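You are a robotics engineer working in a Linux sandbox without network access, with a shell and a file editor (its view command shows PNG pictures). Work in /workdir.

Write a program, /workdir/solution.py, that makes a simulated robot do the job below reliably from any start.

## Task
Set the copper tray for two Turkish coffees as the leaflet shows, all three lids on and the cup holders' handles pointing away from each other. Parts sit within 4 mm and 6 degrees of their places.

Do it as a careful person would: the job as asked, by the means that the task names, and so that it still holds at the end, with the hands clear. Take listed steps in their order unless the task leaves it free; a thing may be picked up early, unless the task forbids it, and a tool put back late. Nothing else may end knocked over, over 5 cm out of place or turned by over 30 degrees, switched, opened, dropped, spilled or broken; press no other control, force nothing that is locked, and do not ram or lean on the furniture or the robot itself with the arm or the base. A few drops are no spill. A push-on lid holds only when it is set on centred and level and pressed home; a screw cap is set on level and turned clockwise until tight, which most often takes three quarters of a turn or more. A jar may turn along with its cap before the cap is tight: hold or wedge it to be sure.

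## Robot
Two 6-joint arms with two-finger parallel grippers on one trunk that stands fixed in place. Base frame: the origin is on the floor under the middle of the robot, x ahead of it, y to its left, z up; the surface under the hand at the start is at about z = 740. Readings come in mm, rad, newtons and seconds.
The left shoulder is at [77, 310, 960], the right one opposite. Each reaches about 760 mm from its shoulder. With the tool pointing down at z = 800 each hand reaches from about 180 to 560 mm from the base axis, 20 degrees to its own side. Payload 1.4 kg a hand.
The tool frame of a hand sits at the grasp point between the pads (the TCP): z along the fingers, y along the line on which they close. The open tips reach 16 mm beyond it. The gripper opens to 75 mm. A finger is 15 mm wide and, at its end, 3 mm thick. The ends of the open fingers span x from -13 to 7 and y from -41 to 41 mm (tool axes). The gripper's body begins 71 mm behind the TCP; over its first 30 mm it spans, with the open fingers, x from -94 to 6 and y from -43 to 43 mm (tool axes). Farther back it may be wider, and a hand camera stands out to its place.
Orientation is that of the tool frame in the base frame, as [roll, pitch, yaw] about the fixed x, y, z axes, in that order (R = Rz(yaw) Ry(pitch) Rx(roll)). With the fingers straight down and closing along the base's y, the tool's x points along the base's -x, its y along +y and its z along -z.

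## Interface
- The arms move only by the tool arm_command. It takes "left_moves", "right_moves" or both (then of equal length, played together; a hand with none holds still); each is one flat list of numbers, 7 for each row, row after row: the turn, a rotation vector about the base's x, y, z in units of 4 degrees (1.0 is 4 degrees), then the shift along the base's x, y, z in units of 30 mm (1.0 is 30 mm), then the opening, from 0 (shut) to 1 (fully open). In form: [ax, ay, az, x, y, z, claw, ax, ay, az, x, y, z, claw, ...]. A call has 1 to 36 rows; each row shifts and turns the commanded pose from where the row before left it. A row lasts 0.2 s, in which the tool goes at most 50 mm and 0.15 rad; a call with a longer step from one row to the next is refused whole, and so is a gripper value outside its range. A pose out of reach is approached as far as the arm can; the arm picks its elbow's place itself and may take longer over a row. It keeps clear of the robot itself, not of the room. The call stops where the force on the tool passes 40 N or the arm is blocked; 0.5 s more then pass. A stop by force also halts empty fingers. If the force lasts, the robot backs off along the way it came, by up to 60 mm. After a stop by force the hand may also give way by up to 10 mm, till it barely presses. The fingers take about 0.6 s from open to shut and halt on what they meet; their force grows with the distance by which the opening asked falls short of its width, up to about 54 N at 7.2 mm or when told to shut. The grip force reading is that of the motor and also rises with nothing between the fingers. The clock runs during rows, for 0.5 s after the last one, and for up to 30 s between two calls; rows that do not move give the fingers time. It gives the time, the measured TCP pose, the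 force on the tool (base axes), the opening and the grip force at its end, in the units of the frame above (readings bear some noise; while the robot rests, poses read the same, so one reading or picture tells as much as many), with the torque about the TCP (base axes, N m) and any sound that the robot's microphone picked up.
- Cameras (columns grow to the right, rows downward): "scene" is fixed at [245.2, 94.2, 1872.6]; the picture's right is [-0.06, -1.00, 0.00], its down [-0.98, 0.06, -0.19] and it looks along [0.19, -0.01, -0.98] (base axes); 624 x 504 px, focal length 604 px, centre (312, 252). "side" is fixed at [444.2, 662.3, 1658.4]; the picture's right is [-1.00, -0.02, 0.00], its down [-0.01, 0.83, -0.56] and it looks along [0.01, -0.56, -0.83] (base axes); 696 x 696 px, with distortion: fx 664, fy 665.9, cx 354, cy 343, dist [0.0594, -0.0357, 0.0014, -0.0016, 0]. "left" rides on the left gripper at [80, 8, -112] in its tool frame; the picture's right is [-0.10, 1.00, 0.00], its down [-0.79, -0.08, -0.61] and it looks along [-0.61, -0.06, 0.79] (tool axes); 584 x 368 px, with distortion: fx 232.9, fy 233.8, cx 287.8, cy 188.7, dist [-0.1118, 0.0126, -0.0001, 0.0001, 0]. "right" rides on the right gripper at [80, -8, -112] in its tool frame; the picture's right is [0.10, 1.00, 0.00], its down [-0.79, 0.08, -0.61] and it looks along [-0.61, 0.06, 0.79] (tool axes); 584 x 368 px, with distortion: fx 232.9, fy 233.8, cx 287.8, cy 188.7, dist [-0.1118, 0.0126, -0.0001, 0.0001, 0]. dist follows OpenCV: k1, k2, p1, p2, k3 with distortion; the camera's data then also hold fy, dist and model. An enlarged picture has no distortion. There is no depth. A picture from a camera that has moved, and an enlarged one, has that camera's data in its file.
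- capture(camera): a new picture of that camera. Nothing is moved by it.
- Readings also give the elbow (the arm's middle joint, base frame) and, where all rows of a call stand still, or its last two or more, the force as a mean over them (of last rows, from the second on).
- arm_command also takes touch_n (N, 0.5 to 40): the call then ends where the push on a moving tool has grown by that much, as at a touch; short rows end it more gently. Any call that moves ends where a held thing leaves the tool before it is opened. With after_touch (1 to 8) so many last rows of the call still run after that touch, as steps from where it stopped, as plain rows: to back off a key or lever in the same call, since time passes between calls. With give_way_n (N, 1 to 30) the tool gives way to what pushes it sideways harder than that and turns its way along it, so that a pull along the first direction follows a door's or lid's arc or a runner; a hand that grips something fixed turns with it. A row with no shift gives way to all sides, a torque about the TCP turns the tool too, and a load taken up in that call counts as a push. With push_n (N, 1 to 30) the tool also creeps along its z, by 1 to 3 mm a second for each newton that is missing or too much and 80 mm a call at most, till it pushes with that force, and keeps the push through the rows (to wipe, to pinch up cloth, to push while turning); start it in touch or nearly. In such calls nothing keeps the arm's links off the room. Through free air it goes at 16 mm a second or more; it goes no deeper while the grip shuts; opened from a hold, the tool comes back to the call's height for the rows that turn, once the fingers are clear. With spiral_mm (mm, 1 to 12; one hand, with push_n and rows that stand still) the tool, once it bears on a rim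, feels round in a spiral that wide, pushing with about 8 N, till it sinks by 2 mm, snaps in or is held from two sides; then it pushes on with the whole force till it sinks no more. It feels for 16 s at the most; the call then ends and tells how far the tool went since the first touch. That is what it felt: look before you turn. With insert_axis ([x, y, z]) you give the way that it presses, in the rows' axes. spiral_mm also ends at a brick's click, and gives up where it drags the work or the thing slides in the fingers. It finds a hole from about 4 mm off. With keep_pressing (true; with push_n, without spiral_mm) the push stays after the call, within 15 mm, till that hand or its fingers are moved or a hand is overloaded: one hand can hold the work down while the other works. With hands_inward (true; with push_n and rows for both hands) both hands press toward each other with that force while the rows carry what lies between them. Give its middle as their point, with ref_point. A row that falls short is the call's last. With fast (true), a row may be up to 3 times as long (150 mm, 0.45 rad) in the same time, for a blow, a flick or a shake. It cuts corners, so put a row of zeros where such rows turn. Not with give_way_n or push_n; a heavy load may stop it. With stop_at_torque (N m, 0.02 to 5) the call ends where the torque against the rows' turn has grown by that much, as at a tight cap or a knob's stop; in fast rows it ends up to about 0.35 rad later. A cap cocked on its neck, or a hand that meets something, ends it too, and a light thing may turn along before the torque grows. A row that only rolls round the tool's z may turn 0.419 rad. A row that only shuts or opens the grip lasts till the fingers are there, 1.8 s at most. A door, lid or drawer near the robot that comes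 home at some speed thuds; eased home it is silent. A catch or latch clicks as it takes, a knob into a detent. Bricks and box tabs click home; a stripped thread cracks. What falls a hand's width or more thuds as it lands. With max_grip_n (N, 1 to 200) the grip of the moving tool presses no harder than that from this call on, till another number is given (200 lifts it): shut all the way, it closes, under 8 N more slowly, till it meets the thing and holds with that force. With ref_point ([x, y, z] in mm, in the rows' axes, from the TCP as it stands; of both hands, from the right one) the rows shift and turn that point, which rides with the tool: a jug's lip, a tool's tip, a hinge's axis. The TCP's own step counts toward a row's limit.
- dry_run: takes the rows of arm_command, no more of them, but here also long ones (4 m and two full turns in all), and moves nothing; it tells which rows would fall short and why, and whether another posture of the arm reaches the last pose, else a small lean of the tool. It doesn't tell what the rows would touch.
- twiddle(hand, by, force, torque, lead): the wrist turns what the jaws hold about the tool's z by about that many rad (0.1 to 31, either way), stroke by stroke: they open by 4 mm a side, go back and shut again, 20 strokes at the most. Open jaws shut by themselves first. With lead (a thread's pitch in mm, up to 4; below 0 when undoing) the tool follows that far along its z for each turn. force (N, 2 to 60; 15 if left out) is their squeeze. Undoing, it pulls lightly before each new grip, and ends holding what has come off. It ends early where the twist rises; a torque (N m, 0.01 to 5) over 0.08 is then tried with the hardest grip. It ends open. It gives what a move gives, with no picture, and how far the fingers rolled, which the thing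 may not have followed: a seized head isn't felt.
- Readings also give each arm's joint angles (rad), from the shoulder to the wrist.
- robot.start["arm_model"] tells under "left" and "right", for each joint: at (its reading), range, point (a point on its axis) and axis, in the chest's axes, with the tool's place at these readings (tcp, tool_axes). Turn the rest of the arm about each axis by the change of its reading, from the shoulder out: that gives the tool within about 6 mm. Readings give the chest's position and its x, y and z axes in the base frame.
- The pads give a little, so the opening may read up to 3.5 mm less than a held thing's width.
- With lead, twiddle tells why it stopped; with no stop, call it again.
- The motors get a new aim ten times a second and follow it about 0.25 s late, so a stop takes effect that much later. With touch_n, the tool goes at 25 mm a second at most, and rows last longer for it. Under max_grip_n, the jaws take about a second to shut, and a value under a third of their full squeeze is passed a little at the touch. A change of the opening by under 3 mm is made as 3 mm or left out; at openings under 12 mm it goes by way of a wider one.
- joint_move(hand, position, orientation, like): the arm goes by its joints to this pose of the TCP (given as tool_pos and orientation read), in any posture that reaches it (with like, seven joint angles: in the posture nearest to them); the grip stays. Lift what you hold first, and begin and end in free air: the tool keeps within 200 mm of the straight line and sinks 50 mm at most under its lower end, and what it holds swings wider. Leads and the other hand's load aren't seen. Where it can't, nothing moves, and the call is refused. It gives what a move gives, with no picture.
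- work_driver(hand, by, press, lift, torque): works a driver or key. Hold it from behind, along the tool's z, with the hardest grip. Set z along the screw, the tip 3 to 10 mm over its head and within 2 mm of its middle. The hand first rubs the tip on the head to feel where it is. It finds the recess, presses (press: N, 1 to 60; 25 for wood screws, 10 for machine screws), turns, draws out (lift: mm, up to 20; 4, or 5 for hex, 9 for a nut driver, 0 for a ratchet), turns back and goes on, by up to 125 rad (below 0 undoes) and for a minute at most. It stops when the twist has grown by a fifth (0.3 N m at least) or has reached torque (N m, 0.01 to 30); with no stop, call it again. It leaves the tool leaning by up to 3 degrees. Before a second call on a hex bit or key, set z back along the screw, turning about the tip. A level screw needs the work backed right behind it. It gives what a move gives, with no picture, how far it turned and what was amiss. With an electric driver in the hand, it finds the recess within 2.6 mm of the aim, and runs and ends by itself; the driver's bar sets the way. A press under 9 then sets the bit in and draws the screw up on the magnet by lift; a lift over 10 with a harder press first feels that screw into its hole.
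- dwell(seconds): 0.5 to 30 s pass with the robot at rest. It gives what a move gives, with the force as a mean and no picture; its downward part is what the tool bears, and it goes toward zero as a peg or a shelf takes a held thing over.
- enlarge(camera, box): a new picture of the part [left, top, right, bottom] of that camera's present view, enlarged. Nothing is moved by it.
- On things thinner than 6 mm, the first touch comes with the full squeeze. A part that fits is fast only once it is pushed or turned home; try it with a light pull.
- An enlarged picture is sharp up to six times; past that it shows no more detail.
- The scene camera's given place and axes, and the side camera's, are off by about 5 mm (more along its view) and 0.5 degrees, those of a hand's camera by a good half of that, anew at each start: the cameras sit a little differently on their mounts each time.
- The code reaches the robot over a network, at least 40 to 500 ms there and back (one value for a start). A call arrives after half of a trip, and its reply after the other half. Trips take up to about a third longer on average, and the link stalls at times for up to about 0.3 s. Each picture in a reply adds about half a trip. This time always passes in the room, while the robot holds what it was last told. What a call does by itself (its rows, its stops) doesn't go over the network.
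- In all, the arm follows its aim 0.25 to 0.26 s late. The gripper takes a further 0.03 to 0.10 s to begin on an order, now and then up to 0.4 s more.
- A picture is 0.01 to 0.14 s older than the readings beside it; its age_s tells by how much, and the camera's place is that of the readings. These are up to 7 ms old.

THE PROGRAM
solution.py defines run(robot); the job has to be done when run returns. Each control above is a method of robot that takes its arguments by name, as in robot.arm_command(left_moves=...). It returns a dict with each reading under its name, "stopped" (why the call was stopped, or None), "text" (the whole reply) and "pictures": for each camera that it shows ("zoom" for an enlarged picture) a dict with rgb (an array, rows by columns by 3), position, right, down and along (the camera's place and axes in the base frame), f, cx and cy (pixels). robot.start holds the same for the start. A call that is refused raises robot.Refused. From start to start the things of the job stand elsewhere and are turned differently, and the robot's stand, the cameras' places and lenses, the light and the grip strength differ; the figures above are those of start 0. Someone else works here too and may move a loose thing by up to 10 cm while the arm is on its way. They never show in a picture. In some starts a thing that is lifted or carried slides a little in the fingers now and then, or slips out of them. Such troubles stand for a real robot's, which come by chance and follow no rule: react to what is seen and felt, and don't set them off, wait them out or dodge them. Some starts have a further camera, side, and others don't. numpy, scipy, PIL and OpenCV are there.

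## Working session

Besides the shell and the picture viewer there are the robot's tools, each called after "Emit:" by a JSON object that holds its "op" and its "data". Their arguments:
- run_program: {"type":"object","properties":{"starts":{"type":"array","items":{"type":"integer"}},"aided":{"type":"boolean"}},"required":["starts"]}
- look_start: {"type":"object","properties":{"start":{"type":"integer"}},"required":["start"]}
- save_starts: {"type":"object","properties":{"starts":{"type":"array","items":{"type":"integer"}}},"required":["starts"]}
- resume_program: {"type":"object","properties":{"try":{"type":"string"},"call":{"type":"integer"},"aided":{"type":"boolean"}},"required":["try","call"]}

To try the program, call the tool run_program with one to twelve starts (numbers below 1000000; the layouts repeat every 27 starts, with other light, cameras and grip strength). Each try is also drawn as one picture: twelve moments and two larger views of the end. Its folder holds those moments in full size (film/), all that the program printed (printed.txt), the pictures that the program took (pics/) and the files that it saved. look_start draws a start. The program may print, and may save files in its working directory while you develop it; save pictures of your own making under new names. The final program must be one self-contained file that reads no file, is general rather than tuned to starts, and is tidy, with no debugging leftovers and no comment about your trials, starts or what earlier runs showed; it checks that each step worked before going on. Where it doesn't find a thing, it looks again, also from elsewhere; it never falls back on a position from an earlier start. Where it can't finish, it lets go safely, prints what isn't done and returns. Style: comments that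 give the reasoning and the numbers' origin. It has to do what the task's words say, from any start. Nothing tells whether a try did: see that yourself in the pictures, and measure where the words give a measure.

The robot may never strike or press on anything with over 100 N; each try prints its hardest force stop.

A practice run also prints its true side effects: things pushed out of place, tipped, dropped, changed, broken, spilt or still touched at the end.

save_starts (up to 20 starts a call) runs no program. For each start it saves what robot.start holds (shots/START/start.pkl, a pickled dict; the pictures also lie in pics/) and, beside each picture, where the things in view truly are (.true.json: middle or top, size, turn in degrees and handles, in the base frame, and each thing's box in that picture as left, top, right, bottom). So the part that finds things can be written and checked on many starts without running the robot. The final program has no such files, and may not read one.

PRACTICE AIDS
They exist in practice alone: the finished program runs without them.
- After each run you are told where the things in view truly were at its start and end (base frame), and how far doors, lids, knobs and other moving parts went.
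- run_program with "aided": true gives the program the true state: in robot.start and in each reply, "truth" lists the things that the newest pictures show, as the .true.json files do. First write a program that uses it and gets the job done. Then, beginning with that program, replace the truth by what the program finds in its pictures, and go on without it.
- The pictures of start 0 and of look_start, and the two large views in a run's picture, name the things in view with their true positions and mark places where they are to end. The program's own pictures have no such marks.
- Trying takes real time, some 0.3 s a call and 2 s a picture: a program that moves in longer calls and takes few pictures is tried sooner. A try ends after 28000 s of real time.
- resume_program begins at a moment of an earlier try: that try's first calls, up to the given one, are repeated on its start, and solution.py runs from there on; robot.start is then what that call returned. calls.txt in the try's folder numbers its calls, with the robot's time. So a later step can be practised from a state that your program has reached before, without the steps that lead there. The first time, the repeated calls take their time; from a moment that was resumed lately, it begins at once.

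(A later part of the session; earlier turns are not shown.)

```bash
cd /workdir; sed -n 208,300p parts/p1_shapes.py; cat parts/p3_kin.py parts/p4_table.py
```

```text
TRAY = TrayShape()


class HandShape:
    """The gripper in its tool frame, as its own and the other hand's camera show it.  A finger
    is a wedge: straight at x = 7, with a flat pad 12.5 mm wide at the tip."""

    name, tip = 'hand', 14.2
    heights = [-71, -55, -50, -40, -27, -13.5, tip]
    far_side = [-94, -94, -85, -60, -38, -27.2, -6]
    thickness = [26, 25, 23, 18.5, 13, 7.1, 2.3]

    def __init__(self, gap):
        self.gap = gap

    def edges(self, eye, step, with_handle=True):
        """The outline of the open fingers: the pad's tip and far side, and the finger's back."""
        rows = []
        for line, normal in (([(-37.4, 0, -27), (-6, 0, self.tip), (6.5, 0, self.tip)], (0, -1, 0)),
                             ([(6.9, 2.3, 13.5), (6.9, 7.1, -13.5), (6.9, 19, -42)], (0, 1, 0)),
                             ([(6.5, 0, self.tip), (6.5, 2, self.tip)], (0, 0, 1))):
            for mirror in ([1, 1, 1], [1, -1, 1]):
                points, tangents = along_line((np.array(line) + [0, self.gap / 2, 0]) * mirror,
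                                              step / 4 if normal[2] else step)
                rows.append(edge_rows(points, tangents, 0 * points + np.multiply(normal, mirror), PLAIN, 0))
        return np.vstack(rows)

    def hides(self, points, eye):
        rays = points - eye
        first = (8 - eye[0]) / np.minimum(rays[:, 0], -1e-6)
        last = np.minimum.reduce([np.ones(len(rays)), (self.tip + 1 - eye[2]) / np.maximum(rays[:, 2], 1e-6),
                                  (-95 - eye[0]) / np.minimum(rays[:, 0], -1e-6)])
        s = first[:, None] + (last - first)[:, None] * np.linspace(0, 1, 30)
        x, y, z = np.moveaxis(eye + rays[:, None] * s[..., None], 2, 0)
        y = np.abs(y) - self.gap / 2
        finger = ((y > -0.8) & (y < np.interp(z, self.heights, self.thickness) + 1.5)
                  & (x > np.interp(z, self.heights, self.far_side) - 1.5))
        return (first < last) & (finger | ((z < -58) & (y < 30))).any(axis=1)

    def balls(self, camera):
        """Rows of x, y, z, radius that cover the hand.  Away from the tips the radii hold a
        margin, since an error of the hand's tilt counts more there."""
        rows = []
        for z in (self.tip + 1, 8, 0, -9, -19, -30, -42, -55, -70):
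            far, thick = np.interp(z, self.heights, self.far_side), np.interp(z, self.heights, self.thickness)
            margin = max(0.0, -z / 14)
            for x in np.linspace(far, 7, 2 + int((7 - far) / (9 + 2 * margin))):
                rows += [(x, sign * (self.gap / 2 + y), z, margin) for sign in (1, -1) for y in (0, thick)]
        rows += [(x, y, -86, 21) for x in (-79, -56, -32, -9) for y in (-29, 0, 29)]
        rows += [(-44, 0, z, 48) for z in (-125, -166)]
        rows += [(*(camera * [k, 1, 1] + [4, 0, -4]), 14 if k < 1 else 25) for k in (0.25, 0.5, 0.75, 1)]
        return np.array(rows, float)


class Thing:
    """A shape at a pose."""

    def __init__(self, shape, pose):
        self.shape, self.pose = shape, pose
        self.score = self.gold = self.seen = 0       # how well it showed in the last fit
        self.flat = False                            # known to stand level on a known height
        self.doubted = False                         # a hand's camera has missed it at this pose

    @property
    def middle(self):
        return self.pose.out(self.shape.middle)

    @property
    def tilt(self):
        return degrees_between(self.pose.axis, UP)

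    def hides(self, points, eye):
        return self.shape.hides(self.pose.into(points), self.pose.into(eye))

    def edges(self, eye, step, screens=(), with_handle=True, handle_only=False):
        """The edges that the eye sees, in the base frame; screens may hide some."""
        rows = self.shape.edges(self.pose.into(eye), step, with_handle)
        if handle_only:
            rows = rows[rows[:, 10] == HANDLE_TUBE]
        rows[:, 0:3] = self.pose.out(rows[:, 0:3])
        rows[:, 3:6] = rows[:, 3:6] @ self.pose.R.T
        rows[:, 6:9] = rows[:, 6:9] @ self.pose.R.T
        rows = rows[np.abs(np.sum(rows[:, 3:6] * unit(eye - rows[:, :3]), axis=1)) < 0.97]
        for screen in [s for s in screens if s is not self] + [self] * isinstance(self.shape, Shape):
            lifted = rows[:, :3] + 0.3 * rows[:, 6:9] + unit(eye - rows[:, :3]) * rows[:, 10:11] / 2
            rows = rows[~screen.hides(lifted, eye)]
        return rows


# ------------------------------------------------------------------ the arms' geometry
# Link lengths and ranges are those of robot.start["arm_model"].  The third of the seven
# joint readings is always zero and is left out.  side is +1 for the left arm, -1 for the right.

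LOW = np.array([-2.583, -1.536, 0.035, -1.536, 0.035, -2.059])
HIGH = np.array([3.019, 2.059, 3.054, 1.536, 3.107, 2.059])
DOWN = np.diag([-1.0, 1.0, -1.0])                 # the tool's axes with the fingers straight down
FLANGE = np.array([-44.0, 0.0, -166.3])           # from the last wrist joint to the TCP
UPPER_ARM, FOREARM, WRIST = 264.0, np.array([245.0, 0.0, 60.0]), 74.0


def lean(azimuth, tilt):
    """Tool axes with the fingers tilted from straight down toward the azimuth."""
    return about_z(azimuth) @ turn([0, -tilt, 0]) @ DOWN


def shoulder(side):
    return np.array([60.0, 300.0 * side, 960.0])


def chain(q, side):
    """The tool's pose, and a point on each joint's axis with the axis's direction."""
    R = about_z(-side * q[0])
    points = [shoulder(side), shoulder(side) + 20 * R[:, 0]]
    axes = [-side * UP] + [R[:, 1]] * 3
    for angle, link in ((q[1], UPPER_ARM * UP), (q[2] - math.pi / 2, FOREARM), (q[3] - math.pi / 2, -WRIST * UP)):
        R = R @ turn([0, angle, 0])
        points.append(points[-1] + R @ link)
    axes.append(side * R[:, 0])
    R = R @ turn([side * (q[4] - math.pi / 2), 0, 0]) @ about_z(side * q[5])
    return (Pose(points[-1] + R @ FLANGE, R @ DOWN),
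            np.array(points + points[-1:]), np.array(axes + [side * R[:, 2]]))


def joints_for(p, R, side, offsets=np.zeros(6)):
    """Joint readings for tool poses (any leading dimensions), and their slack: how far the
    nearest joint is from its stop, in rad; below zero where the pose is out of reach."""
    F = R @ DOWN
    d = p - F @ FLANGE - shoulder(side)
    bearing = np.arctan2(d[..., 1], d[..., 0])
    c, s = np.cos(bearing)[..., None], np.sin(bearing)[..., None]
    ahead, across = c * F[..., 0, :] + s * F[..., 1, :], c * F[..., 1, :] - s * F[..., 0, :]
    pitch = np.arctan2(ahead[..., 2], F[..., 2, 2])
    x = np.hypot(d[..., 0], d[..., 1]) - 20 + WRIST * np.sin(pitch)
    z = d[..., 2] + WRIST * np.cos(pitch)
    fore = np.linalg.norm(FOREARM)
    cosine = (x * x + z * z - UPPER_ARM ** 2 - fore ** 2) / (2 * UPPER_ARM * fore)
    bend = np.arccos(np.clip(cosine, -1, 1))
    q1 = np.arctan2(x, z) - np.arctan2(fore * np.sin(bend), UPPER_ARM + fore * np.cos(bend))
    q2 = bend + math.atan2(FOREARM[2], FOREARM[0])
    q = np.stack([-side * bearing, q1, q2, pitch + math.pi - q1 - q2,
                  math.pi / 2 - side * np.arcsin(np.clip(across[..., 2], -1, 1)),
                  side * np.arctan2(across[..., 0], across[..., 1])], axis=-1) - offsets
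    # The stretched elbow counts as a stop, too: 0.3 rad before it the wrist has 6 mm to go.
    stretch = np.where(cosine > 1, 1 - cosine, bend) - max(offsets[2], 0) - 0.3
    return q, np.minimum(np.minimum(q - LOW, HIGH - q).min(axis=-1), stretch)


# ------------------------------------------------------------------ the map of the table

PARTS = {BOWL: 1, BOWL_LID: 1, GLASS: 2, SAUCER: 2, HOLDER: 2, CUP: 2, CUP_LID: 2}     # from the leaflet
FOUND = 0.45         # a part in plain view scores 0.5 to 0.95, its outline on a bare place under 0.35


class Ground:
    """Heights of all that isn't a part, in cells of 4 mm: the table, the boards, the cloth,
    the leaflet and the robot's own bench."""

    cell, corner, shape = 4.0, np.array([60.0, -800.0]), (235, 400)

    def __init__(self, view):
        self.x, self.y = (np.indices(self.shape) + 0.5) * self.cell + self.corner[:, None, None]
        points = np.c_[self.x.ravel(), self.y.ravel(), np.full(self.x.size, TABLE + BOARD / 2)]
        uv = view.project(points)[0].reshape(*self.shape, 2)
        shown = view.shows(points, 3).reshape(self.shape)
        data = view.sample(cv2.blur(view.data, (5, 5)), uv)
        # Hues count from the wood's, which fills most of the middle of the table.
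        middle = shown & (self.x > 200) & (self.x < 700) & (np.abs(self.y) < 500)
        green = np.where(shown, np.percentile(data[middle, 1], 55) - data[..., 1], 0)
        # The boards are 0.5 greener than it, the cloth about 1; it may go on outside the picture.
        cloth = cv2.morphologyEx(np.uint8(green > 0.76), cv2.MORPH_OPEN, np.ones((7, 7)))
        cloth = cv2.morphologyEx(cloth, cv2.MORPH_CLOSE, np.ones((7, 7)))
        cloth |= cv2.dilate(cloth, np.ones((21, 21))) & np.uint8(~shown)
        self.heights = np.full(self.shape, TABLE, np.float32)
        teal = np.where(shown & (cloth == 0), np.clip(green / 0.2 - 1.8, -1, 1), 0).astype(np.float32)
        for _ in range(2):
            board = self.find_board(teal)
            self.heights[board] = TABLE + BOARD
            teal[board] = -1
        # The heap of cloth is up to 100 mm high and falls off toward its border.
        inside = cv2.distanceTransform(cv2.dilate(cloth, np.ones((3, 3))), cv2.DIST_L2, 3) * self.cell
        self.heights = np.maximum(self.heights, TABLE + np.minimum(2.5 * inside, 100))
        self.heights = np.maximum(self.heights, TABLE + self.find_leaflet(view, uv, shown & (cloth == 0)))
        self.heights[self.x < 168] = 880                  # the bench that the arms stand on
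        self.levels = np.arange(TABLE + 2, 1040, self.cell)
        self.aside = np.array([cv2.distanceTransform(np.uint8(self.heights < z), cv2.DIST_L2, 3).clip(0, 99)
                               for z in self.levels]) * self.cell - self.cell / 2
        step = cv2.morphologyEx(self.heights.astype(np.float32), cv2.MORPH_GRADIENT, np.ones((2, 2)))
        self.level_for = cv2.distanceTransform(np.uint8(step < 1), cv2.DIST_L2, 3) * self.cell

    def find_board(self, teal):
        """The cells of the rectangle of 220 by 290 mm that holds the most teal and has the least round it."""
        best, area = 0.25, np.zeros(self.shape, bool)
        u, v = (np.indices((101, 101)) - 50) * self.cell
        for yaw in np.radians(np.arange(0, 180, 1.5)):
            def beyond(u, v):
                return np.maximum(np.abs(u * math.cos(yaw) + v * math.sin(yaw)) - 145,
                                  np.abs(v * math.cos(yaw) - u * math.sin(yaw)) - 110)
            d = beyond(u, v)
            kernel = np.clip(-d / 3, -1, 1) * (d < 12) * np.where(d < -12, 0.2, 1)
            scores = cv2.filter2D(teal, -1, np.float32(kernel / np.abs(kernel).sum()), borderType=cv2.BORDER_CONSTANT)
            at = np.unravel_index(scores.argmax(), self.shape)
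            if scores[at] > best:
                best, area = scores[at], beyond(self.x - self.x[at], self.y - self.y[at]) < 0
        return area

    def find_leaflet(self, view, uv, shown):
        """Heights of the leaflet: the one large patch of fine print.  It leans back by 37 degrees
        from its lower edge, which lies up to 40 mm before the print."""
        strokes = cv2.morphologyEx(np.ascontiguousarray(view.data[..., 0]), cv2.MORPH_BLACKHAT, np.ones((7, 7)))
        strokes = view.sample(cv2.dilate(np.float32(strokes > 0.2), np.ones((5, 5))), uv)
        behind = shown & (self.x > 600) & (cv2.dilate(self.heights, np.ones((9, 9))) < TABLE + 1)
        dense = cv2.morphologyEx(np.uint8(cv2.blur(strokes * behind, (21, 21)) > 0.15), cv2.MORPH_CLOSE, np.ones((9, 1)))
        count, labels, stats, _ = cv2.connectedComponentsWithStats(cv2.morphologyEx(dense, cv2.MORPH_OPEN, np.ones((9, 31))))
        if count < 2:
            return 0
        patch = labels == 1 + stats[1:, cv2.CC_STAT_AREA].argmax()
        front = np.percentile(self.x[patch], 2)
        sides = self.y[patch & (self.x < front + 100)]
        across = (self.y > sides.min() - 25) & (self.y < sides.max() + 25)
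        return np.clip((self.x - front + 25) / math.tan(math.radians(37)), 0, 280) * across

    def index(self, points):
        cells = ((np.asarray(points)[..., :2] - self.corner) / self.cell).astype(np.intp)
        return np.clip(cells[..., 0], 0, self.shape[0] - 1), np.clip(cells[..., 1], 0, self.shape[1] - 1)

    def distance(self, points):
        i, j = self.index(points)
        level = np.clip((points[..., 2] - TABLE) / self.cell, 0, len(self.levels) - 1).astype(np.intp)
        above = points[..., 2] - self.heights[i, j]
        return np.where(above < 0, above, np.minimum(above, self.aside[level, i, j]))

    def support(self, point, radius):
        """The height that a foot of this radius stands on, and whether that is sure to be level."""
        at = self.index(point)
        if self.level_for[at] > radius + 6 and self.heights[at] < TABLE + BOARD + 1:
            return float(self.heights[at]), True
        return TABLE + BOARD / 2, False


def find_tray(view, like=None):
    """The tray in the scene picture.  Its rim gives the place.  The rings tell which way round it
    is; if they are covered, it is taken to lie about like before."""
    top = view.facing(np.array([480.0, 50.0, TABLE + 8]), 480, 0.5, along=-UP)
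    finder, guesses = Finder(top), []
    for yaw in np.radians(np.arange(0, 180, 3)):
        rows = Thing(TRAY, Pose([480, 50, TABLE], about_z(yaw))).edges(top.pose.p, 2.5)
        score, shift = finder.best(rows[rows[:, 9] == PLAIN], 95)[0]
        guesses.append((score, yaw, top.ray_to(top.size / 2 + shift, TABLE + 8)))
    trays = []
    for _, yaw, point in sorted(guesses, key=lambda g: -g[0])[:3]:
        for flip in (0, math.pi):
            if like is None or math.cos(yaw + flip - like.pose.yaw) >= 0:
                tray = Thing(TRAY, Pose([*point[:2], TABLE], about_z(yaw + flip)))
                fit([view], [tray], [loose(tray, 8, 0.1, 0.05, 4)], [8, 5, 3, 2])
                trays.append(tray)
    return max(trays, key=lambda tray: tray.score + tray.gold)


def turn_to_handle(views, holder, screens):
    """Turns a holder about its axis till the handle lies on the picture's."""
    start, scores = holder.pose, []
    angles = np.radians(np.arange(0, 360, 5))
    for angle in angles:
        holder.pose = start * Pose(R=about_z(angle))
        rows = holder.edges(views[0].pose.p, 3.0, screens, handle_only=True)
        rows = rows[views[0].shows(rows[:, :3], 3)]
        _, offset, strength, _ = views[0].measure(rows, 3.0) if len(rows) else (0, np.zeros((0, 1)), 0, 0)
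        scores.append((strength * np.exp(-0.5 * (offset / 1.5) ** 2)).max(axis=1).sum() / (len(rows) + 6))
    holder.pose = start * Pose(R=about_z(angles[np.argmax(scores)]))


def attitudes(shape, upright):
    """(azimuth, tilt) to look for: standing, also on a board's edge; or every other way to rest."""
    if upright:
        return [(0.0, 0.0)] + [(a, math.radians(18)) for a in np.arange(6) * math.pi / 3]
    return [(a, tilt) for tilt in {round(t * 5) / 5 for t in shape.rests if t > 0.5}
            for a in (np.arange(24) * math.pi / 12 if tilt < 3 else [0.0])]


def guesses(view, point, reach, shapes, upright, count=1):
    """The best places of the shapes' outlines within reach of a point, as (score, part)."""
    finder, found = Finder(view.facing(point, reach + 54, 1.0)), []
    for shape in shapes:
        for azimuth, tilt in attitudes(shape, upright):
            part = Thing(shape, shape.resting(point, TABLE + BOARD / 2, azimuth, tilt))
            height = part.middle[2]
            part.pose = part.pose.shifted(point - part.middle)
            for score, shift in finder.best(part.edges(view.pose.p, 5.0, with_handle=False), 54, count):
                middle = finder.view.ray_to(finder.view.size / 2 + shift, height)
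                found.append((score, Thing(shape, part.pose.shifted(middle - point))))
    return sorted(found, key=lambda guess: -guess[0])


def seek(view, part, screens, tool=None):
    """Looks for a part within 20 mm of where it should show, and keeps the best fit.  One that a
    tool holds may also have swung about the line between the pads."""
    start, finder = part.pose, Finder(view.facing(part.middle, 80, 1.0))
    found = [(part.score, start)]
    for angle in np.radians([0, -12, 12, -25, 25] if tool else [0]):
        part.pose = start.turned(turn(angle * tool.R[:, 1]), tool.p) if tool else start
        shift = finder.best(part.edges(view.pose.p, 4.0, screens), 60)[0][1]
        shift = finder.view.pose.R[:, :2] @ shift
        ray, held_by = unit(part.middle - view.pose.p), tool.R[:, 1] if tool else UP
        if abs(ray @ held_by) > 0.3:               # it stays between the pads, or on what it stands on
            shift -= ray * (shift @ held_by) / (ray @ held_by)
        part.pose = part.pose.shifted(shift)
        fit([view], [part], [loose(part, 4, 4, 7, 7) if tool or not part.flat else loose(part, 4, 0.1, 0.1, 10)],
            [5, 3, 2, 1.5], screens)
        found.append((part.score, part.pose))
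    part.score, part.pose = max(found, key=lambda f: f[0])


def turn_onto(eye, view, things, screens, astray):
    """Turns a hand's camera till its picture, which may be astray mm off, roughly agrees with the map."""
    rows = np.vstack([thing.edges(view.pose.p, 4.0, screens) for thing in things])
    rows = rows[view.shows(rows[:, :3], 10)]
    if len(rows):
        finder = Finder(view.facing(rows[:, :3].mean(axis=0), 210 + astray, 1.0))
        (_, shift), roll = max(((finder.best(rows, 210, 1, roll)[0], roll)
                                for roll in np.radians(np.arange(-(astray // 7), astray // 7 + 1))),
                               key=lambda found: found[0][0])
        angle = finder.view.pose.R @ [*(shift[::-1] * [1, -1] / finder.view.f), -roll]
        eye.apply(np.r_[np.cross(angle, eye.pivot - view.pose.p), angle])


class Table:
    """Where the tray and the parts are believed to be."""

    def __init__(self, ground, tray):
        self.ground, self.tray, self.parts = ground, tray, []

    @property
    def things(self):
        return [self.tray] + self.parts

    def missing(self):
        return [shape for shape, count in PARTS.items() if sum(p.shape is shape for p in self.parts) < count]

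    def on_tray(self, point, margin=0.0):
        return bool(np.all(np.abs(self.tray.pose.into(point)[:2]) < TRAY.half + margin))

    def support(self, part):
        point, radius = (part.pose.p, part.shape.foot) if part.tilt < 35 else (part.middle, part.shape.bound)
        if self.on_tray(point, radius):
            return TABLE + TRAY.floor + 1, False
        return self.ground.support(point, radius)

    def clearance(self, balls, radii, skip=()):
        """The least gap between anything on the table and each set of balls (..., n, 3)."""
        gaps = self.ground.distance(balls)
        low, high = balls.reshape(-1, 3).min(axis=0), balls.reshape(-1, 3).max(axis=0)
        for thing in self.things:
            middle, reach = thing.middle, thing.shape.bound + 70
            if thing not in skip and np.all((middle > low - reach) & (middle < high + reach)):
                near = np.sum((balls - middle) ** 2, axis=-1) < reach ** 2
                gaps[near] = np.minimum(gaps[near], thing.shape.distance(thing.pose.into(balls[near])))
        return (gaps - radii).min(axis=-1)

    def rest(self, view, part, screens):
        """Fits a part that rests on something.  A far camera can't tell its height, so the part is
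        slid along the line of sight till it touches what the map has under it.  Gives its merit."""
        for reaches in ([5, 3], [2.5, 1.5]):
            height, level = self.support(part)
            part.flat = level and part.tilt < 8
            ray = part.middle - view.pose.p
            part.pose = part.pose.shifted(ray * (height + part.shape.drop(part.pose.R) - part.pose.p[2]) / ray[2])
            if part.flat:
                part.pose = part.pose.turned(swing(part.pose.axis, UP), part.middle)
                part.pose.p[2] = height
            freedom = loose(part, 5, 0.2, 0.2) if part.flat else loose(part, 5, 1.5, 10)
            fit([view], [part], [freedom], reaches, screens, with_handle=False)
        if part.shape is HOLDER and part.score > 0.35:
            turn_to_handle([view], part, screens)
        fit([view], [part], [loose(part, 2, 0.2, 0.2 if part.flat else 4, 4)], [1.5, 1], screens, step=2.0)
        # On a level place a part hardly ever stands aslant.
        return part.score + 0.5 * part.gold - 0.12 * (level and 8 < part.tilt < 35)

    def search(self, view, closer, upright, screens=()):
        """Looks for the missing parts in a picture, patch by patch.  closer(point) gives an enlarged
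        picture of a likely spot; the spot goes to the shape that fits it best."""
        found, spots = [], []
        # Within 3.5 degrees of a patch's middle a part looks much the same.
        half = 0.06 * (view.pose.p[2] - TABLE) + 12
        for x in np.arange(200 + half, 860 + half, 2 * half):
            for y in np.arange(-640 + half, 720 + half, 2 * half):
                point = np.array([x, y, TABLE + 30])
                if view.shows(point + half * np.array([[1, 1, 0], [1, -1, 0], [-1, 1, 0], [-1, -1, 0]]), 8).any():
                    found += guesses(view, point, 1.25 * half, self.missing(), upright, 2)
        for score, guess in sorted(found, key=lambda g: -g[0]):
            if score < 0.25 or len(spots) > 24 or not self.missing():
                break
            if (guess.shape in self.missing() and view.shows(guess.middle, 10)[0]
                    and self.ground.distance(guess.middle) > -25 and not self.taken(guess, view)
                    and all(np.linalg.norm(guess.middle - spot) > 20 for spot in spots)):
                spots.append(guess.middle)
                self.identify(closer(guess.middle), guess.middle, upright, self.parts + list(screens))

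    def identify(self, view, point, upright, screens):
        """Adds the part that shows near the point, if it is one that is missing."""
        found = guesses(view, point, 20, PARTS, True) + ([] if upright else guesses(view, point, 20, self.missing(), False))
        tried = {}
        for score, part in sorted(found, key=lambda g: -g[0] - 0.05 * (g[1].tilt < 1)):
            rivals = sum(t.shape is part.shape and (t.tilt < 45) == (part.tilt < 45) for t in tried)
            if rivals < 3 and score > 0.6 * found[0][0]:
                tried[part] = self.rest(view, part, screens)
        part = max(tried, key=tried.get, default=None)
        if part and min(part.score, part.gold) > FOUND and part.shape in self.missing() and not self.taken(part, view):
            self.parts.append(part)

    def taken(self, part, view):
        """Whether a known part, or one of the tray's gold rings, shows where this one is guessed."""
        if any(np.linalg.norm(p.middle - part.middle) < 0.6 * (p.shape.radius + part.shape.radius) for p in self.parts):
            return True
        rows, eye = part.edges(view.pose.p, 5.0), self.tray.pose.into(view.pose.p)
        rays = self.tray.pose.into(rows[rows[:, 9] != PLAIN, :3]) - eye
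        on_floor = (eye + rays * (TRAY.ring_z - eye[2]) / rays[:, 2:])[:, :2]
        return any(np.sum(np.abs(np.linalg.norm(on_floor - (x, y), axis=1) - r) < 3) > 0.38 * len(rays)
                   for x, y, r in TRAY.rings.values())
```

```bash
cd /workdir; cat parts/p5_arm.py parts/p6_plan.py
```

```text
# ------------------------------------------------------------------ moving an arm

class Trouble(Exception):
    """A step didn't work.  The table is then looked over anew, and the step is tried again."""


OPEN = 75.0
# Friction holds each joint till its command leads by this much (rad), as small steps show.
LEAD = np.array([0.004, 0.0135, 0.010, 0.007, 0.008, 0.006])
# What no offset explains of the tool's true place; it is new after 150 mm of travel.
WANDER = spread_of(1.5, 1.5, 0.35, 0.35)


class Arm:
    """An arm, with a running estimate (a Kalman filter) of where its tool truly is.  The state
    is the six joints' offsets, a shift against the map, and a small rest that wanders."""

    def __init__(self, robot, side):
        self.robot, self.side, self.name = robot, side, 'left' if side > 0 else 'right'
        self.state = np.zeros(15)
        self.forget()
        self.held, self.grip = None, None            # the held part, and its pose in the tool's frame
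        self.busy_with = None                        # the shape of the part that the fingers are near
        self.read = self.aim = self.reading(robot.start)
        self.note(robot.start)
        self.mount = self.read.inverse() * View(robot.start['pictures'][self.name]).pose
        self.opening, self.parked, self.calibrated = self.gap, False, False
        self.heading, self.sag = np.zeros(6), np.zeros(6)      # each joint's last way, and its steady miss

    def forget(self):
        self.doubt = block_diag(np.eye(6) * math.radians(2) ** 2, np.diag([8.0, 8.0, 3.0]) ** 2, WANDER)
        self.aligned = False

    def reading(self, reply):
        return Pose(reply[self.name + '_tool_pos'],
                    Rotation.from_euler('xyz', reply[self.name + '_orientation']).as_matrix())

    def note(self, reply):
        before, self.read, self.gap = self.read, self.reading(reply), reply[self.name + '_finger_gap']
        self.q = joints_for(self.read.p, self.read.R, self.side)[0]
        way = np.linalg.norm(self.read.p - before.p) + 150 * np.linalg.norm(turn_of(self.read.R @ before.R.T))
        kept = np.r_[np.ones(9), np.full(6, math.exp(-way / 150))]
        self.state *= kept
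        self.doubt *= np.outer(kept, kept)
        self.doubt[9:, 9:] += (1 - kept[-1] ** 2 + 0.1 * min(way, 1)) * WANDER      # with the gears' play
        self.update()

    def tool_at(self, q):
        pose = chain(q + self.state[:6], self.side)[0]
        return Pose(pose.p + self.state[6:9] + self.state[9:12], turn(self.state[12:]) @ pose.R)

    def joints(self, p, R):
        """The readings at which the tool is truly at these poses, and their slack."""
        return joints_for(p - self.state[6:9] - self.state[9:12], turn(-self.state[12:]) @ R,
                          self.side, self.state[:6])

    def update(self):
        self.tool = self.tool_at(self.q)
        if self.held:
            self.held.pose = self.tool * self.grip

    def jacobian(self):
        """How the tool shifts and turns with each number of the state."""
        pose, points, axes = chain(self.q + self.state[:6], self.side)
        return np.c_[np.c_[np.cross(axes, pose.p - points), axes].T, np.eye(6)[:, :3], np.eye(6)]

    def freedom(self, members):
        J = self.jacobian()
        return Freedom(members, self.tool.p, J @ self.doubt @ J.T)

    def learn(self, freedom):
        """Takes over what a fit has found out about the tool's place."""
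        gain = self.doubt @ self.jacobian().T @ np.linalg.inv(freedom.covariance)
        self.state += gain @ freedom.moved
        self.doubt -= gain @ (freedom.covariance - freedom.left_over) @ gain.T
        # The joints act on the tool not quite linearly; the rest takes up the difference.
        tool, found = self.tool_at(self.q), freedom.members[0].pose
        self.state[9:] += np.r_[found.p - tool.p, turn_of(found.R @ tool.R.T)]
        self.update()

    def play(self, aims, **options):
        """Commands these poses, one row each."""
        rows, self.parked = [], False
        for aim in aims:
            shift, angle = aim.p - self.aim.p, turn_of(aim.R @ self.aim.R.T)
            n = 1 + int(max(np.linalg.norm(shift) / 49, np.linalg.norm(angle) / 0.148))    # a row's limits
            rows += [[*np.degrees(angle) / 4 / n, *shift / 30 / n, self.opening / OPEN]] * n
            self.aim = aim
        for first in range(0, len(rows), 36):
            moves = {self.name + '_moves': np.ravel(rows[first:first + 36]).tolist()}
            reply = self.robot.arm_command(**moves, **options)
            self.note(reply)
            if reply['stopped'] or 'out of reach' in reply['text']:      # either drops the rows that are left
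                self.aim, self.heading = self.read, np.zeros(6)
                raise Trouble(f"the {self.name} arm was stopped: {reply['stopped'] or 'out of reach'}")
        if np.linalg.norm(self.read.p - self.aim.p) > 45 or np.linalg.norm(turn_of(self.read.R @ self.aim.R.T)) > 0.2:
            self.aim, self.heading = self.read, np.zeros(6)
            raise Trouble(f'the {self.name} arm does not follow')

    def aim_for(self, q):
        return chain(np.clip(q, LOW + 0.02, HIGH - 0.02), self.side)[0]

    def follow(self, path, learn=True):
        """Goes through joint readings, one row each; every joint is led by its friction."""
        aims, last = [], self.q
        for q in path:
            self.heading = np.clip(self.heading + (q - last) / 0.0015, -1, 1)
            aims.append(self.aim_for(q + self.sag + self.heading * LEAD))
            last = q
        self.play(aims + aims[-1:])
        if learn:
            self.sag = np.clip(self.sag + 0.5 * (last - self.q), -0.04, 0.04)

    def line(self, goal, speed, learn=True):
        """Takes the tool straight to a true pose."""
        self.follow(self.readings_for(eased([self.tool, goal], speed)), learn)

    def readings_for(self, poses):
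        q = self.joints(np.array([pose.p for pose in poses]), np.array([pose.R for pose in poses]))[0]
        return np.clip(q, LOW + 0.01, HIGH - 0.01)

    def trim(self, point, shift, angle):
        """Shifts a point that rides with the tool by a few mm, level.  Shoulder and elbow stay: they
        stick and then jump by 3 mm.  A single step swings on, so 0.6 of the lead is enough."""
        shift, angle = (v * min(1, most / (np.linalg.norm(v) + 1e-9)) for v, most in ((shift[:2], 6), (angle, 0.06)))
        J = self.jacobian()[:, :6]
        J[:3] += np.cross(J[3:].T, point - self.tool.p).T
        weights, free = np.array([1, 1, 0.1, 20, 20, 20]), [0, 3, 4, 5]
        J = J * weights[:, None]
        step = np.zeros(6)
        step[free] = np.linalg.lstsq(J[:, free], np.r_[shift, 0, angle] * weights, rcond=None)[0]
        worth = np.abs(step) * np.linalg.norm(J, axis=0) > 0.3
        self.heading = np.where(worth, np.sign(step), self.heading)
        q = np.where(worth, self.q + step + self.sag + 0.6 * self.heading * LEAD,
                     joints_for(self.aim.p, self.aim.R, self.side)[0])
        self.play([self.aim_for(q)] * 2)

    def fingers(self, opening, **options):
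        self.opening = min(opening, OPEN)
        self.play([self.aim] * 2, **options)

    def calibrate(self):
        """The camera sits up to 13 mm off its stated place.  The open fingers show where."""
        picture = self.robot.enlarge(camera=self.name, box=[197, 110, 387, 230])['pictures']['zoom']
        view, hand, found = View(picture), Thing(HandShape(self.gap), Pose()), []
        for along in (-5, 0, 5, 10):
            for aside in (-3, 3):
                view.pose = self.mount.shifted(along * self.mount.axis + [0, aside, 0])
                fit([view], [hand], [Freedom([view], view.pose.p, spread_of(6, 6, 0.3, 0.3))],
                    [6, 3, 1.5, 0.8, 0.6], step=1.5)
                found.append((hand.score, view.pose))
        score, mount = max(found, key=lambda f: f[0])
        if score > 0.6:
            self.mount = mount
        return score > 0.6

    def views(self, point, half):
        """An enlarged picture round the point and a wide one, from where the camera truly is."""
        wide = View(self.robot.capture(camera=self.name)['pictures'][self.name], self.tool * self.mount)
        return [enlarged(self.robot, self.name, wide, point, half), wide]


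def eased(poses, speed):
    """Poses for rows along a chain of poses that gather speed and lose it again.  speed is
    in mm a row; a turn counts by the way of a point 250 mm from its axis."""
    steps = [max(np.linalg.norm(b.p - a.p), 250 * np.linalg.norm(turn_of(b.R @ a.R.T)), 1e-6)
             for a, b in zip(poses, poses[1:])]
    way = np.r_[0, np.cumsum(steps)]
    n = 1 + int(way[-1] / speed + min(2, way[-1] / 10))
    pace = np.minimum(np.minimum(np.arange(1, n + 1), np.arange(n, 0, -1)), 3)
    rows = []
    for at in np.interp(np.cumsum(pace) / pace.sum() * way[-1], way, np.arange(len(way))):
        k = min(int(at), len(steps) - 1)
        a, b = poses[k:k + 2]
        rows.append(Pose(a.p + (at - k) * (b.p - a.p), turn((at - k) * turn_of(b.R @ a.R.T)) @ a.R))
    return rows


# ------------------------------------------------------------------ choosing grasps and ways

class Hold:
    """How a part is held: at a point of its frame, where it is so wide, and with that point so far
    along the tool's z.  The fingers open by room to each side.  Till it is down to entry mm over
    its seat, the part is still free to move sideways."""

    def __init__(self, point, width, along, room, entry=7.0):
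        self.point, self.width, self.along = np.array(point, float), width, along
        self.room, self.entry = room, entry
        self.opening = min(OPEN, width + 2 * room)
        self.release = min(self.opening, max(18.0, width + 1.2 * room))      # the tray is crowded


HOLDS = {
    # Vessels are held by the rim.  Only 19 mm of a cup stand out of its holder.
    BOWL: Hold([0, 0, 43], 59.7, 2, 9), GLASS: Hold([0, 0, 70], 45.6, -4, 10),
    HOLDER: Hold([0, 0, 41], 54.0, 2, 9), CUP: Hold([0, 0, 44], 50.6, 3, 10, entry=19),
    # Lids are held by the knob.
    BOWL_LID: Hold([0, 0, 46], 11.4, 6, 12), CUP_LID: Hold([0, 0, 35], 11.4, 6, 12),
    # A saucer is wider than the hand opens, so its edge is pinched from above and below, 11 mm deep.
    SAUCER: Hold([0, 45.6, 14.5], 2.6, HandShape.tip - 11, 7.7)}
WALL = math.radians(22)      # the slope of a saucer's wall
HOVER = 55.0                 # the first look at a part is from this far
RELAY = 8.0                  # the cost of setting a part down on the way


class Stance:
    """How a grip stands to a resting part: turned about the part's axis.  The hand can't lie as
    flat as a saucer's wall, so there it is steeper by a slant, and the pinch tips the saucer by as
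    much.  open places the grip while the fingers are open, shut places the part while it is held."""

    def __init__(self, azimuth, slant=0.0):
        self.slant = slant
        self.open = self.shut = Pose(R=about_z(azimuth))
        if slant:                      # the lower fingertip has to clear the ground, so it stays 3.5 mm off the rim
            hold, tip = HOLDS[SAUCER], turn([slant, 0, 0])
            aside = (hold.opening / 2 - 3.5) * np.array([0, -math.sin(WALL), math.cos(WALL)])
            self.open = self.open * Pose(aside).turned(tip, hold.point)
            self.shut = self.shut * Pose().turned(tip, np.array([0, -SAUCER.foot, 0]))


TURNS = [Stance(a) for a in np.radians(np.arange(0, 360, 10))]
SLANTS = [Stance(a, s) for a in np.radians(np.arange(0, 360, 10)) for s in np.radians([8, 15, 22, 29])]


def stances_of(shape):
    return SLANTS if shape is SAUCER else TURNS


def grips_of(shape, upright):
    """Poses of the tool in the part's frame, with the hand leaning by various angles."""
    hold = HOLDS[shape]
    if shape is SAUCER:                # either finger may be the upper one
        return [Pose(hold.point - R @ [0.5, 0, hold.along], R)
                for tilt in np.radians([-30, -15, 0, 15, 30]) for flip in (0, math.pi)
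                for R in [turn([WALL - math.pi / 2, 0, 0]) @ lean(0, tilt) @ about_z(flip)]]
    grips = []
    for tilt in np.radians(np.arange(-60, 61, 7.5) if upright else np.arange(-150, 151, 15)):
        lower = 18 * abs(math.sin(tilt)) * (shape is GLASS)      # from the side, nearer to its middle
        grips.append(Pose(hold.point - lower * UP - lean(0, tilt) @ [-1, 0, hold.along], lean(0, tilt)))
    return grips


def away(shape, R):
    """The way in which the empty hand comes to a part and leaves it: half up and half along the
    fingers; from under a saucer's rim only along the fingers."""
    return unit(UP * (shape is not SAUCER) - R[..., 2])


def grasp_costs(table, arm, part, pose, grips, opening, stances):
    """How awkward it is to hold the part at that pose, for each grip and each stance.  Infinite
    where the arm doesn't reach or the hand would touch something."""
    frames = [pose * stance.open for stance in stances]
    axes = np.array([frame.R for frame in frames])
    R = axes @ np.array([grip.R for grip in grips])[:, None]
    p = np.einsum('sij,gj->gsi', axes, np.array([grip.p for grip in grips])) + [frame.p for frame in frames]
    ways = np.stack([p + d * away(part.shape, R) for d in (0, 12, 30, HOVER)] + [p + d * UP for d in (15, 35)])
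    slack = arm.joints(ways, np.broadcast_to(R, (len(ways), *R.shape)))[1].min(axis=0)
    balls = HandShape(opening).balls(arm.mount.p)
    gap = np.where((slack > 0.04) & (R[..., 2, 2] < -0.3), np.inf, -1.0)
    if part.shape is HOLDER:           # the fingers stay 45 degrees away from the handle
        gap[np.abs(R[..., 1] @ pose.R[:, 0]) > 0.71] = -1

    def narrow(way, rows, room):
        good = gap > 1
        if good.any():
            centres = way[good, None] + rows[:, :3] @ R[good].transpose(0, 2, 1)
            gap[good] = np.minimum(gap[good], room(centres, rows[:, 3]))
    # The hand's body keeps off the part itself.  Under a saucer the tips may all but touch the ground.
    narrow(p, balls[balls[:, 2] < -25], lambda c, r: 8 + (part.shape.distance(pose.into(c), False) - r).min(axis=1))
    tips = (balls[:, 2] > -5) & (part.shape is SAUCER)
    if tips.any():
        narrow(p, balls[tips], lambda c, r: 6 * (table.clearance(c, r, [part]) + 1))
    for way in ways:
        narrow(way, balls[~tips], lambda c, r: table.clearance(c, r, [part]))
    tilt, slant = np.arccos(np.clip(-R[..., 2, 2], -1, 1)), np.array([stance.slant for stance in stances])
    cost = ((tilt / 0.75) ** 2 + (slant / 0.35) ** 2 + (np.maximum(0.3 - slack, 0) / 0.18) ** 2
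            + (np.maximum(14 - gap, 0) / 7) ** 2 + (np.maximum(5 - gap, 0) / 2) ** 2)
    return np.where(gap > 1, cost, np.inf)


def free_spots(table, part):
    """Level places near the robot with room for the part and the fingers, well apart."""
    x, y = np.mgrid[240:580:20, -380:381:20].reshape(2, -1)
    points = np.c_[x, y, np.full(len(x), TABLE)].astype(float)
    room = np.full(len(points), 110.0)
    for other in table.parts:
        if other is not part:
            room = np.minimum(room, np.linalg.norm((points - other.middle)[:, :2], axis=1) - other.shape.bound)
    spots = []
    for k in np.argsort(-room + 0.2 * np.abs(x - 340), kind='stable'):
        point, radius = points[k], part.shape.bound
        point[2], level = table.ground.support(point, radius)
        if (level and room[k] > radius + 20 and not table.on_tray(point, radius + 10) and len(spots) < 9
                and all(np.linalg.norm(point - spot) > 100 for spot in spots)):
            spots.append(point)
    return spots


def relay_poses(table, part):
    """Ways to set the part down on the table: standing, or lying as it does, turned any way."""
    poses = []
    for spot in free_spots(table, part):
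        poses.append(Pose(spot))
        if part.tilt > 45:
            for stance in TURNS[::4]:
                pose = Pose(R=stance.open.R @ part.pose.R)
                poses.append(pose.shifted([*(spot - pose.out(part.shape.middle))[:2], spot[2] + part.shape.drop(pose.R)]))
    return poses


class Move:
    """One carrying of a part: the arm, its grip and stance, and a place on the table (None for the seat)."""

    def __init__(self, cost, part, arm, grip, stance, relay):
        self.cost, self.part, self.arm, self.grip, self.stance, self.relay = cost, part, arm, grip, stance, relay


def first_move(table, arms, part, goal, relays=True):
    """The first move of the least awkward way to bring a part to the goal, or just out of the way
    if there is none.  A part that lies, or that no one grasp takes to its seat, is set down on the
    table once or twice on the way."""
    grips, stances, hold = grips_of(part.shape, part.tilt < 45), stances_of(part.shape), HOLDS[part.shape]

    def costs(pose, opening):
        return np.array([grasp_costs(table, arm, part, pose, grips, opening, stances) for arm in arms])

    def kept(cost):
        """A round part may be let go in any stance; a holder keeps the one it is taken with."""
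        return cost if part.shape is HOLDER else cost.min(axis=-1, keepdims=True)

    def move(total, relay):
        a, g, s = np.unravel_index(total.argmin(), total.shape)
        return Move(total.min(), part, arms[a], grips[g], stances[s], relay)
    take = costs(part.pose, hold.opening)
    put = kept(costs(goal, hold.release) if goal else take + np.inf)
    best = move(take + put, None)
    if best.cost < RELAY + 2 or not relays or not np.isfinite(take).any():
        return best
    poses, stops = [], []
    for pose in relay_poses(table, part):
        cost = costs(pose, hold.opening)
        for t in range(0, len(TURNS), 3) if part.shape is HOLDER and pose.axis[2] > 0.99 else [0]:
            poses.append(pose * TURNS[t].open)
            stops.append(kept(np.roll(cost, -t, axis=-1)))
    if not stops:
        return best
    flat = np.array(stops).reshape(len(stops), -1)
    onward = RELAY + (flat + put.ravel()).min(axis=1) if goal else np.zeros(len(stops))
    onward = np.minimum(onward, [RELAY + ((flat + stop).min(axis=1) + onward).min() for stop in flat])
    return min([best] + [move(take + stop + rest, pose) for pose, stop, rest in zip(poses, stops, onward)],
               key=lambda m: m.cost)


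def raised(arm, pose, height):
    """The pose lifted to that height, and drawn toward the shoulder where it would be out of reach."""
    if height <= pose.p[2]:
        return pose
    inward = unit((shoulder(arm.side) - pose.p) * [1, 1, 0])
    p = np.array([*pose.p[:2], height]) + np.arange(0, 160, 10)[:, None] * inward
    slack = arm.joints(p, np.broadcast_to(pose.R, (len(p), 3, 3)))[1]
    return Pose(p[np.argmax(np.minimum(slack, 0.04))], pose.R)


def way_to(table, arm, goal):
    """Rows of joint readings from the present pose up, across and down to the goal, as low as
    leaves 20 mm of room.  The joints turn evenly on the way across, so all of it is in reach."""
    balls = HandShape(max(arm.gap, arm.opening)).balls(arm.mount.p)
    if arm.held:
        load = arm.grip.out(arm.held.shape.hull_points())
        balls = np.vstack([balls, np.c_[load, np.zeros(len(load))]])

    def room(poses):
        if table is None:
            return math.inf
        return table.clearance(np.array([pose.out(balls[:, :3]) for pose in poses]), balls[:, 3], [arm.held]).min()
    wanted, ways = min(20, room([arm.tool, goal]) - 2), []
    # The empty hand flies higher than any loose part stands, since one may have been moved.
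    lowest = max(min(arm.tool.p[2], goal.p[2]), 0 if arm.held else TABLE + 120)
    for height in np.arange(min(lowest, 1020), 1030, 15):
        first, last = raised(arm, arm.tool, height), raised(arm, goal, height)
        across = []
        for share, q in zip(np.linspace(0, 1, 24), np.linspace(*arm.readings_for([first, last]), 24)):
            pose = arm.tool_at(q)
            if arm.held:               # the load doesn't swing out of its tilt
                axis = unit(((1 - share) * first.R + share * last.R) @ arm.grip.axis)
                level = pose.turned(swing(pose.R @ arm.grip.axis, axis), pose.p)
                pose = level if axis[2] > 0.9 and arm.joints(level.p, level.R)[1] > 0 else pose
            across.append(raised(arm, pose, height))
        legs = [[arm.tool, first], across, [last, goal]]
        gap = min(room([pose for leg in legs for pose in eased(leg, 15)]) - wanted, room(across[5:-5]) - 20)
        ways.append((gap, legs))
        if gap >= 0:
            break
    legs = max(ways, key=lambda way: way[0])[1]
    return arm.readings_for([pose for leg in legs for pose in eased(leg, 28 if arm.held else 40)])
```

```bash
cd /workdir; sed -n 1,260p parts/p7_job.py
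```

```text
# ------------------------------------------------------------------ the job

class Seat:
    """A place of the leaflet: on a ring of the tray, or on the part of another seat."""

    def __init__(self, table, shape, ring, below=None, height=TRAY.floor):
        self.table, self.shape, self.ring, self.below, self.height = table, shape, ring, below, height
        self.part = None

    @property
    def base(self):
        return self.below.part if self.below else self.table.tray

    @property
    def pose(self):
        """The holders' handles point along the tray, away from its middle."""
        x, y, _ = TRAY.rings[self.ring]
        p = self.base.pose.out([0, 0, self.height] if self.below else [x, y, self.height])
        return Pose(p, about_z(self.table.tray.pose.yaw + math.pi * (x < 0)))

    def errors(self, part):
        """How far the part is from sitting here: mm aside, and degrees of its handle."""
        twist = math.degrees(wrap(part.pose.yaw - self.pose.yaw)) if part.shape is HOLDER else 0.0
        return np.linalg.norm((part.middle - self.pose.p)[:2]), abs(twist)

    def blocked_by(self, part):
        return self.shape.distance(self.pose.into(part.pose.out(part.shape.hull_points()))).min() < 3


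def leaflet_steps(table):
    """The seats of the leaflet's steps 2 to 8; the tray of step 1 lies ready."""
    bowl = [Seat(table, BOWL, 'bowl')]
    saucers = [Seat(table, SAUCER, 'saucer' + end) for end in '-+']

    def onto(seats, shape, height):
        return [Seat(table, shape, seat.ring, seat, height) for seat in seats]
    holders = onto(saucers, HOLDER, 3.5)
    cups = onto(holders, CUP, 17.0)
    return [bowl, onto(bowl, BOWL_LID, 39.2), [Seat(table, GLASS, 'glass' + end) for end in '-+'],
            saucers, holders, cups, onto(cups, CUP_LID, 40.5)]


def unsure(part, level):
    """The covariance of a part that is known to about so many mm."""
    return spread_of(level, 0.01, 0.01, 1.5 * level) if part.flat else spread_of(level, level, 1.5 * level, 1.5 * level)


GRIP_FORCE = 20.0        # ample for parts of 100 g at most, and far from what would crack porcelain
TRIES = 25               # of mishaps, after which the job is given up
MOVES = 45               # twelve are needed when nothing has to be set down on the way


class Job:
    def __init__(self, robot):
        self.robot, self.table, self.steps = robot, None, []
        self.arms = [Arm(robot, 1), Arm(robot, -1)]
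        self.stale = True              # the map has to be made anew before the next move
        self.mishaps = []              # those since a part was last set on its seat
        self.moves = 0

    @property
    def seats(self):
        return [seat for step in self.steps for seat in step]

    @property
    def riders(self):
        return [seat.part for seat in self.seats if seat.part]

    @property
    def loose_parts(self):
        return [part for part in self.table.parts if part not in self.riders]

    # -------------------------------------------------------------- going about

    def travel(self, arm, goal):
        for other in self.arms:
            if other is not arm:
                self.park(other)
        arm.follow(way_to(self.table, arm, goal))

    def park(self, arm):
        """Beside the table, where the arm hides nothing from the scene camera."""
        if not arm.parked:
            arm.follow(way_to(self.table, arm, Pose([150, 560 * arm.side, 1000], lean(1.2 * arm.side, 0))))
            arm.parked = True

    # -------------------------------------------------------------- looking from above

    def survey(self):
        """Finds the tray and all the parts with the scene camera, and what it misses with the hands'."""
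        for arm in self.arms:
            self.park(arm)
        wide = View(self.robot.start['pictures']['scene'])
        w, h = (wide.size // 3).tolist()
        view = View(stitched([self.robot.enlarge(camera='scene', box=[i * w, j * h, i * w + w, j * h + h])
                              ['pictures']['zoom'] for i in range(3) for j in range(3)]))

        def closer(point):
            return enlarged(self.robot, 'scene', wide, point, 70)
        if self.table is None:
            self.table = Table(Ground(view), find_tray(view))
            self.steps = leaflet_steps(self.table)
        else:
            self.table.ground = Ground(view)
            self.follow_tray(view)
            self.recheck(closer)
        for upright in (True, False):
            if self.table.missing():
                self.table.search(view, closer, upright)
        for arm in self.arms:
            self.scout(arm)
        self.stale = False

    def follow_tray(self, view):
        """Fits the tray, and looks for it anew if it has been moved.  What stands on it goes along."""
        table, tray = self.table, Thing(TRAY, self.table.tray.pose)
        for anew in (False, True):
            if anew:
                tray = find_tray(view, like=table.tray)
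            screens = [Thing(part.shape, tray.pose * table.tray.pose.inverse() * part.pose) for part in self.riders]
            fit([view], [tray], [loose(tray, 3, 0.01, 0.01, 1)], [6, 4, 2.5, 1.5], screens)
            if tray.score > FOUND:
                for part in self.riders:
                    part.pose = tray.pose * table.tray.pose.inverse() * part.pose
                table.tray.pose = tray.pose
                return
        raise Trouble('the tray is not found')

    def recheck(self, closer):
        """Forgets the parts that are no longer where they were, and frees the seats of those that are off."""
        table = self.table
        for seat in self.seats:
            if seat.part and seat.base is None:
                seat.part = None
            elif seat.part:
                part, known = seat.part, seat.part.pose
                fit([closer(part.middle)], [part], [Freedom([part], part.middle, unsure(part, 2))], [5, 3, 1.5], table.parts)
                aside, twist = seat.errors(part)
                if part.seen < 25:                 # it is hidden by what stands on it
                    part.pose = known
                elif part.score < 0.3 or aside > 4 or twist > 5.5:
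                    seat.part = None
        for part in self.loose_parts:
            zoom = closer(part.middle)
            if zoom.shows(part.middle, 40)[0]:
                if table.on_tray(part.middle):     # it may stand on another part, so its height is kept
                    fit([zoom], [part], [loose(part, 3, 0.3, 3, 5)], [5, 3, 1.5], table.parts)
                else:
                    table.rest(zoom, part, table.parts)
                if part.score < FOUND and (part.seen > 25 or not table.on_tray(part.middle)):
                    table.parts.remove(part)
            elif part.doubted:
                table.parts.remove(part)

    # -------------------------------------------------------------- looking with a hand

    def scout(self, arm):
        """Looks for missing parts over the arm's half of the table, from the outer side inward."""
        table = self.table
        for bearing in np.radians([25, -15, -55]) * arm.side:
            if not table.missing():
                return
            self.align(arm)
            p = shoulder(arm.side) + 270 * direction(bearing, math.pi / 2)
            self.travel(arm, Pose([*p[:2], 950], lean(bearing, -0.15)))
            ahead = np.array([*p[:2], TABLE]) + 150 * direction(bearing, math.pi / 2)
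            self.look(arm, ahead, {}, astray=40)
            wide = arm.views(ahead, 75)[1]
            for upright in (True, False):
                if table.missing():
                    table.search(wide, lambda point: enlarged(self.robot, arm.name, wide, point, 70), upright,
                                 [Thing(HandShape(arm.gap), arm.tool)])

    def align(self, arm):
        """Before its first grasp an arm looks at its own fingers, and at the tray from two sides."""
        if arm.aligned:
            return
        toward = self.table.tray.middle - shoulder(arm.side)
        bearing = math.atan2(toward[1], toward[0])
        arm.opening = OPEN
        for reach, twist, tilt, height in ((340, 0.0, 0.0, 940), (430, -0.7 * arm.side, 0.3, 900)):
            p = shoulder(arm.side) + reach * direction(bearing - 0.25 * twist, math.pi / 2)
            self.travel(arm, Pose([*p[:2], height], lean(bearing + twist, tilt)))
            arm.calibrated = arm.calibrated or arm.calibrate()
            if not self.look(arm, self.table.tray.middle, {}, astray=50):
                raise Trouble("the hand's camera doesn't find the tray")
        arm.aligned = True

    def look(self, arm, point, targets, astray=0):
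        """Fits all that the hand's camera sees near the point.  That tells where the tool truly is,
        how it holds its load, and where the targets are: things, each with its covariance.
        The picture may be astray mm off the map."""
        views = arm.views(point, 75)
        agreed = self.match(arm, views, point, targets, astray) or self.match(arm, views, point, targets, astray + 15)
        for thing in {*targets, arm.held} - {None, self.table.tray, *self.riders}:
            if thing.score < FOUND:                # it has slid in the fingers, or was mapped from afar
                seek(views[0], thing, [Thing(HandShape(arm.gap), arm.tool)] + self.table.parts,
                     arm.tool if thing is arm.held else None)
                if thing is arm.held:
                    arm.grip = arm.tool.inverse() * thing.pose
                agreed = self.match(arm, views, point, targets, 0)
        return agreed

    def match(self, arm, views, point, targets, astray):
        table, load = self.table, [arm.held] if arm.held else []
        hand = Thing(HandShape(arm.gap), arm.tool)
        arm.update()
        for view in views:
            view.pose = arm.tool * arm.mount
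        near = [thing for thing in table.things if thing not in load and (
            thing in targets or max(np.linalg.norm(thing.middle - point) - 170 - 2 * astray,
                                    np.linalg.norm(thing.middle - views[0].pose.p) - 360 - astray) < thing.shape.bound)]
        group, before = [table.tray] + self.riders, {thing: thing.pose for thing in table.things}
        eye = arm.freedom([hand] + views + load)
        freedoms = [eye, Freedom(group, table.tray.middle, spread_of(1.5, 0.01, 0.01, 0.3))]
        for thing in near + load:
            if thing in load:
                freedoms.append(Freedom(load, arm.tool.p, targets.get(thing, spread_of(1.5, 1.5, 2.5, 2.5))))
            elif thing in targets and thing is not table.tray:
                freedoms.append(Freedom([thing], thing.middle, targets[thing]))
            elif thing not in group:
                freedoms.append(Freedom([thing], thing.middle, unsure(thing, 2)))
        screens = [hand] + near + load
        if astray and near:
            turn_onto(eye, views[1], near, screens, astray)
        doubt = max(math.sqrt(np.trace(f.covariance[:3, :3]) / 3 + 100 ** 2 * f.covariance[3, 3] * (f is eye))
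                    for f in freedoms)
        fit(views, near + load, freedoms, np.geomspace(np.clip(2.5 * doubt, 4, 10), 1.5, 5), screens)
        if load and arm.held.score > FOUND:
            arm.grip = hand.pose.inverse() * arm.held.pose
        agreed = sum((thing.score - 0.35) * thing.seen for thing in near) > -5
        for thing, pose in before.items():
            if not (agreed and (thing in targets or thing in group)):
                thing.pose = pose
        arm.update()
        if agreed:
            arm.learn(eye)
            for thing in near:                     # each is doubted once; the scene camera has the last word
                if (thing.seen > 40 and thing.score < 0.2 and thing not in targets and not thing.doubted
                        and np.linalg.norm(thing.middle - views[0].pose.p) < 300):
                    thing.doubted = self.stale = True
        return agreed

    # -------------------------------------------------------------- choosing what to do

    def choose(self, seats):
        """The next move of a step, and its seat.  Each of two like parts goes to the seat that
        suits both best.  What is in the way is put aside first."""
        shape = seats[0].shape
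        parts = [part for part in self.loose_parts if part.shape is shape]
        for seat in seats:
            for part in sorted(self.loose_parts, key=lambda part: -part.middle[2]):
                if seat.blocked_by(part):
                    if part.shape is not shape:
                        return self.aside(part), None
                    parts, seats = [part], [seat]
        if not parts:
            raise Trouble(f'no {shape.name} is found')
```

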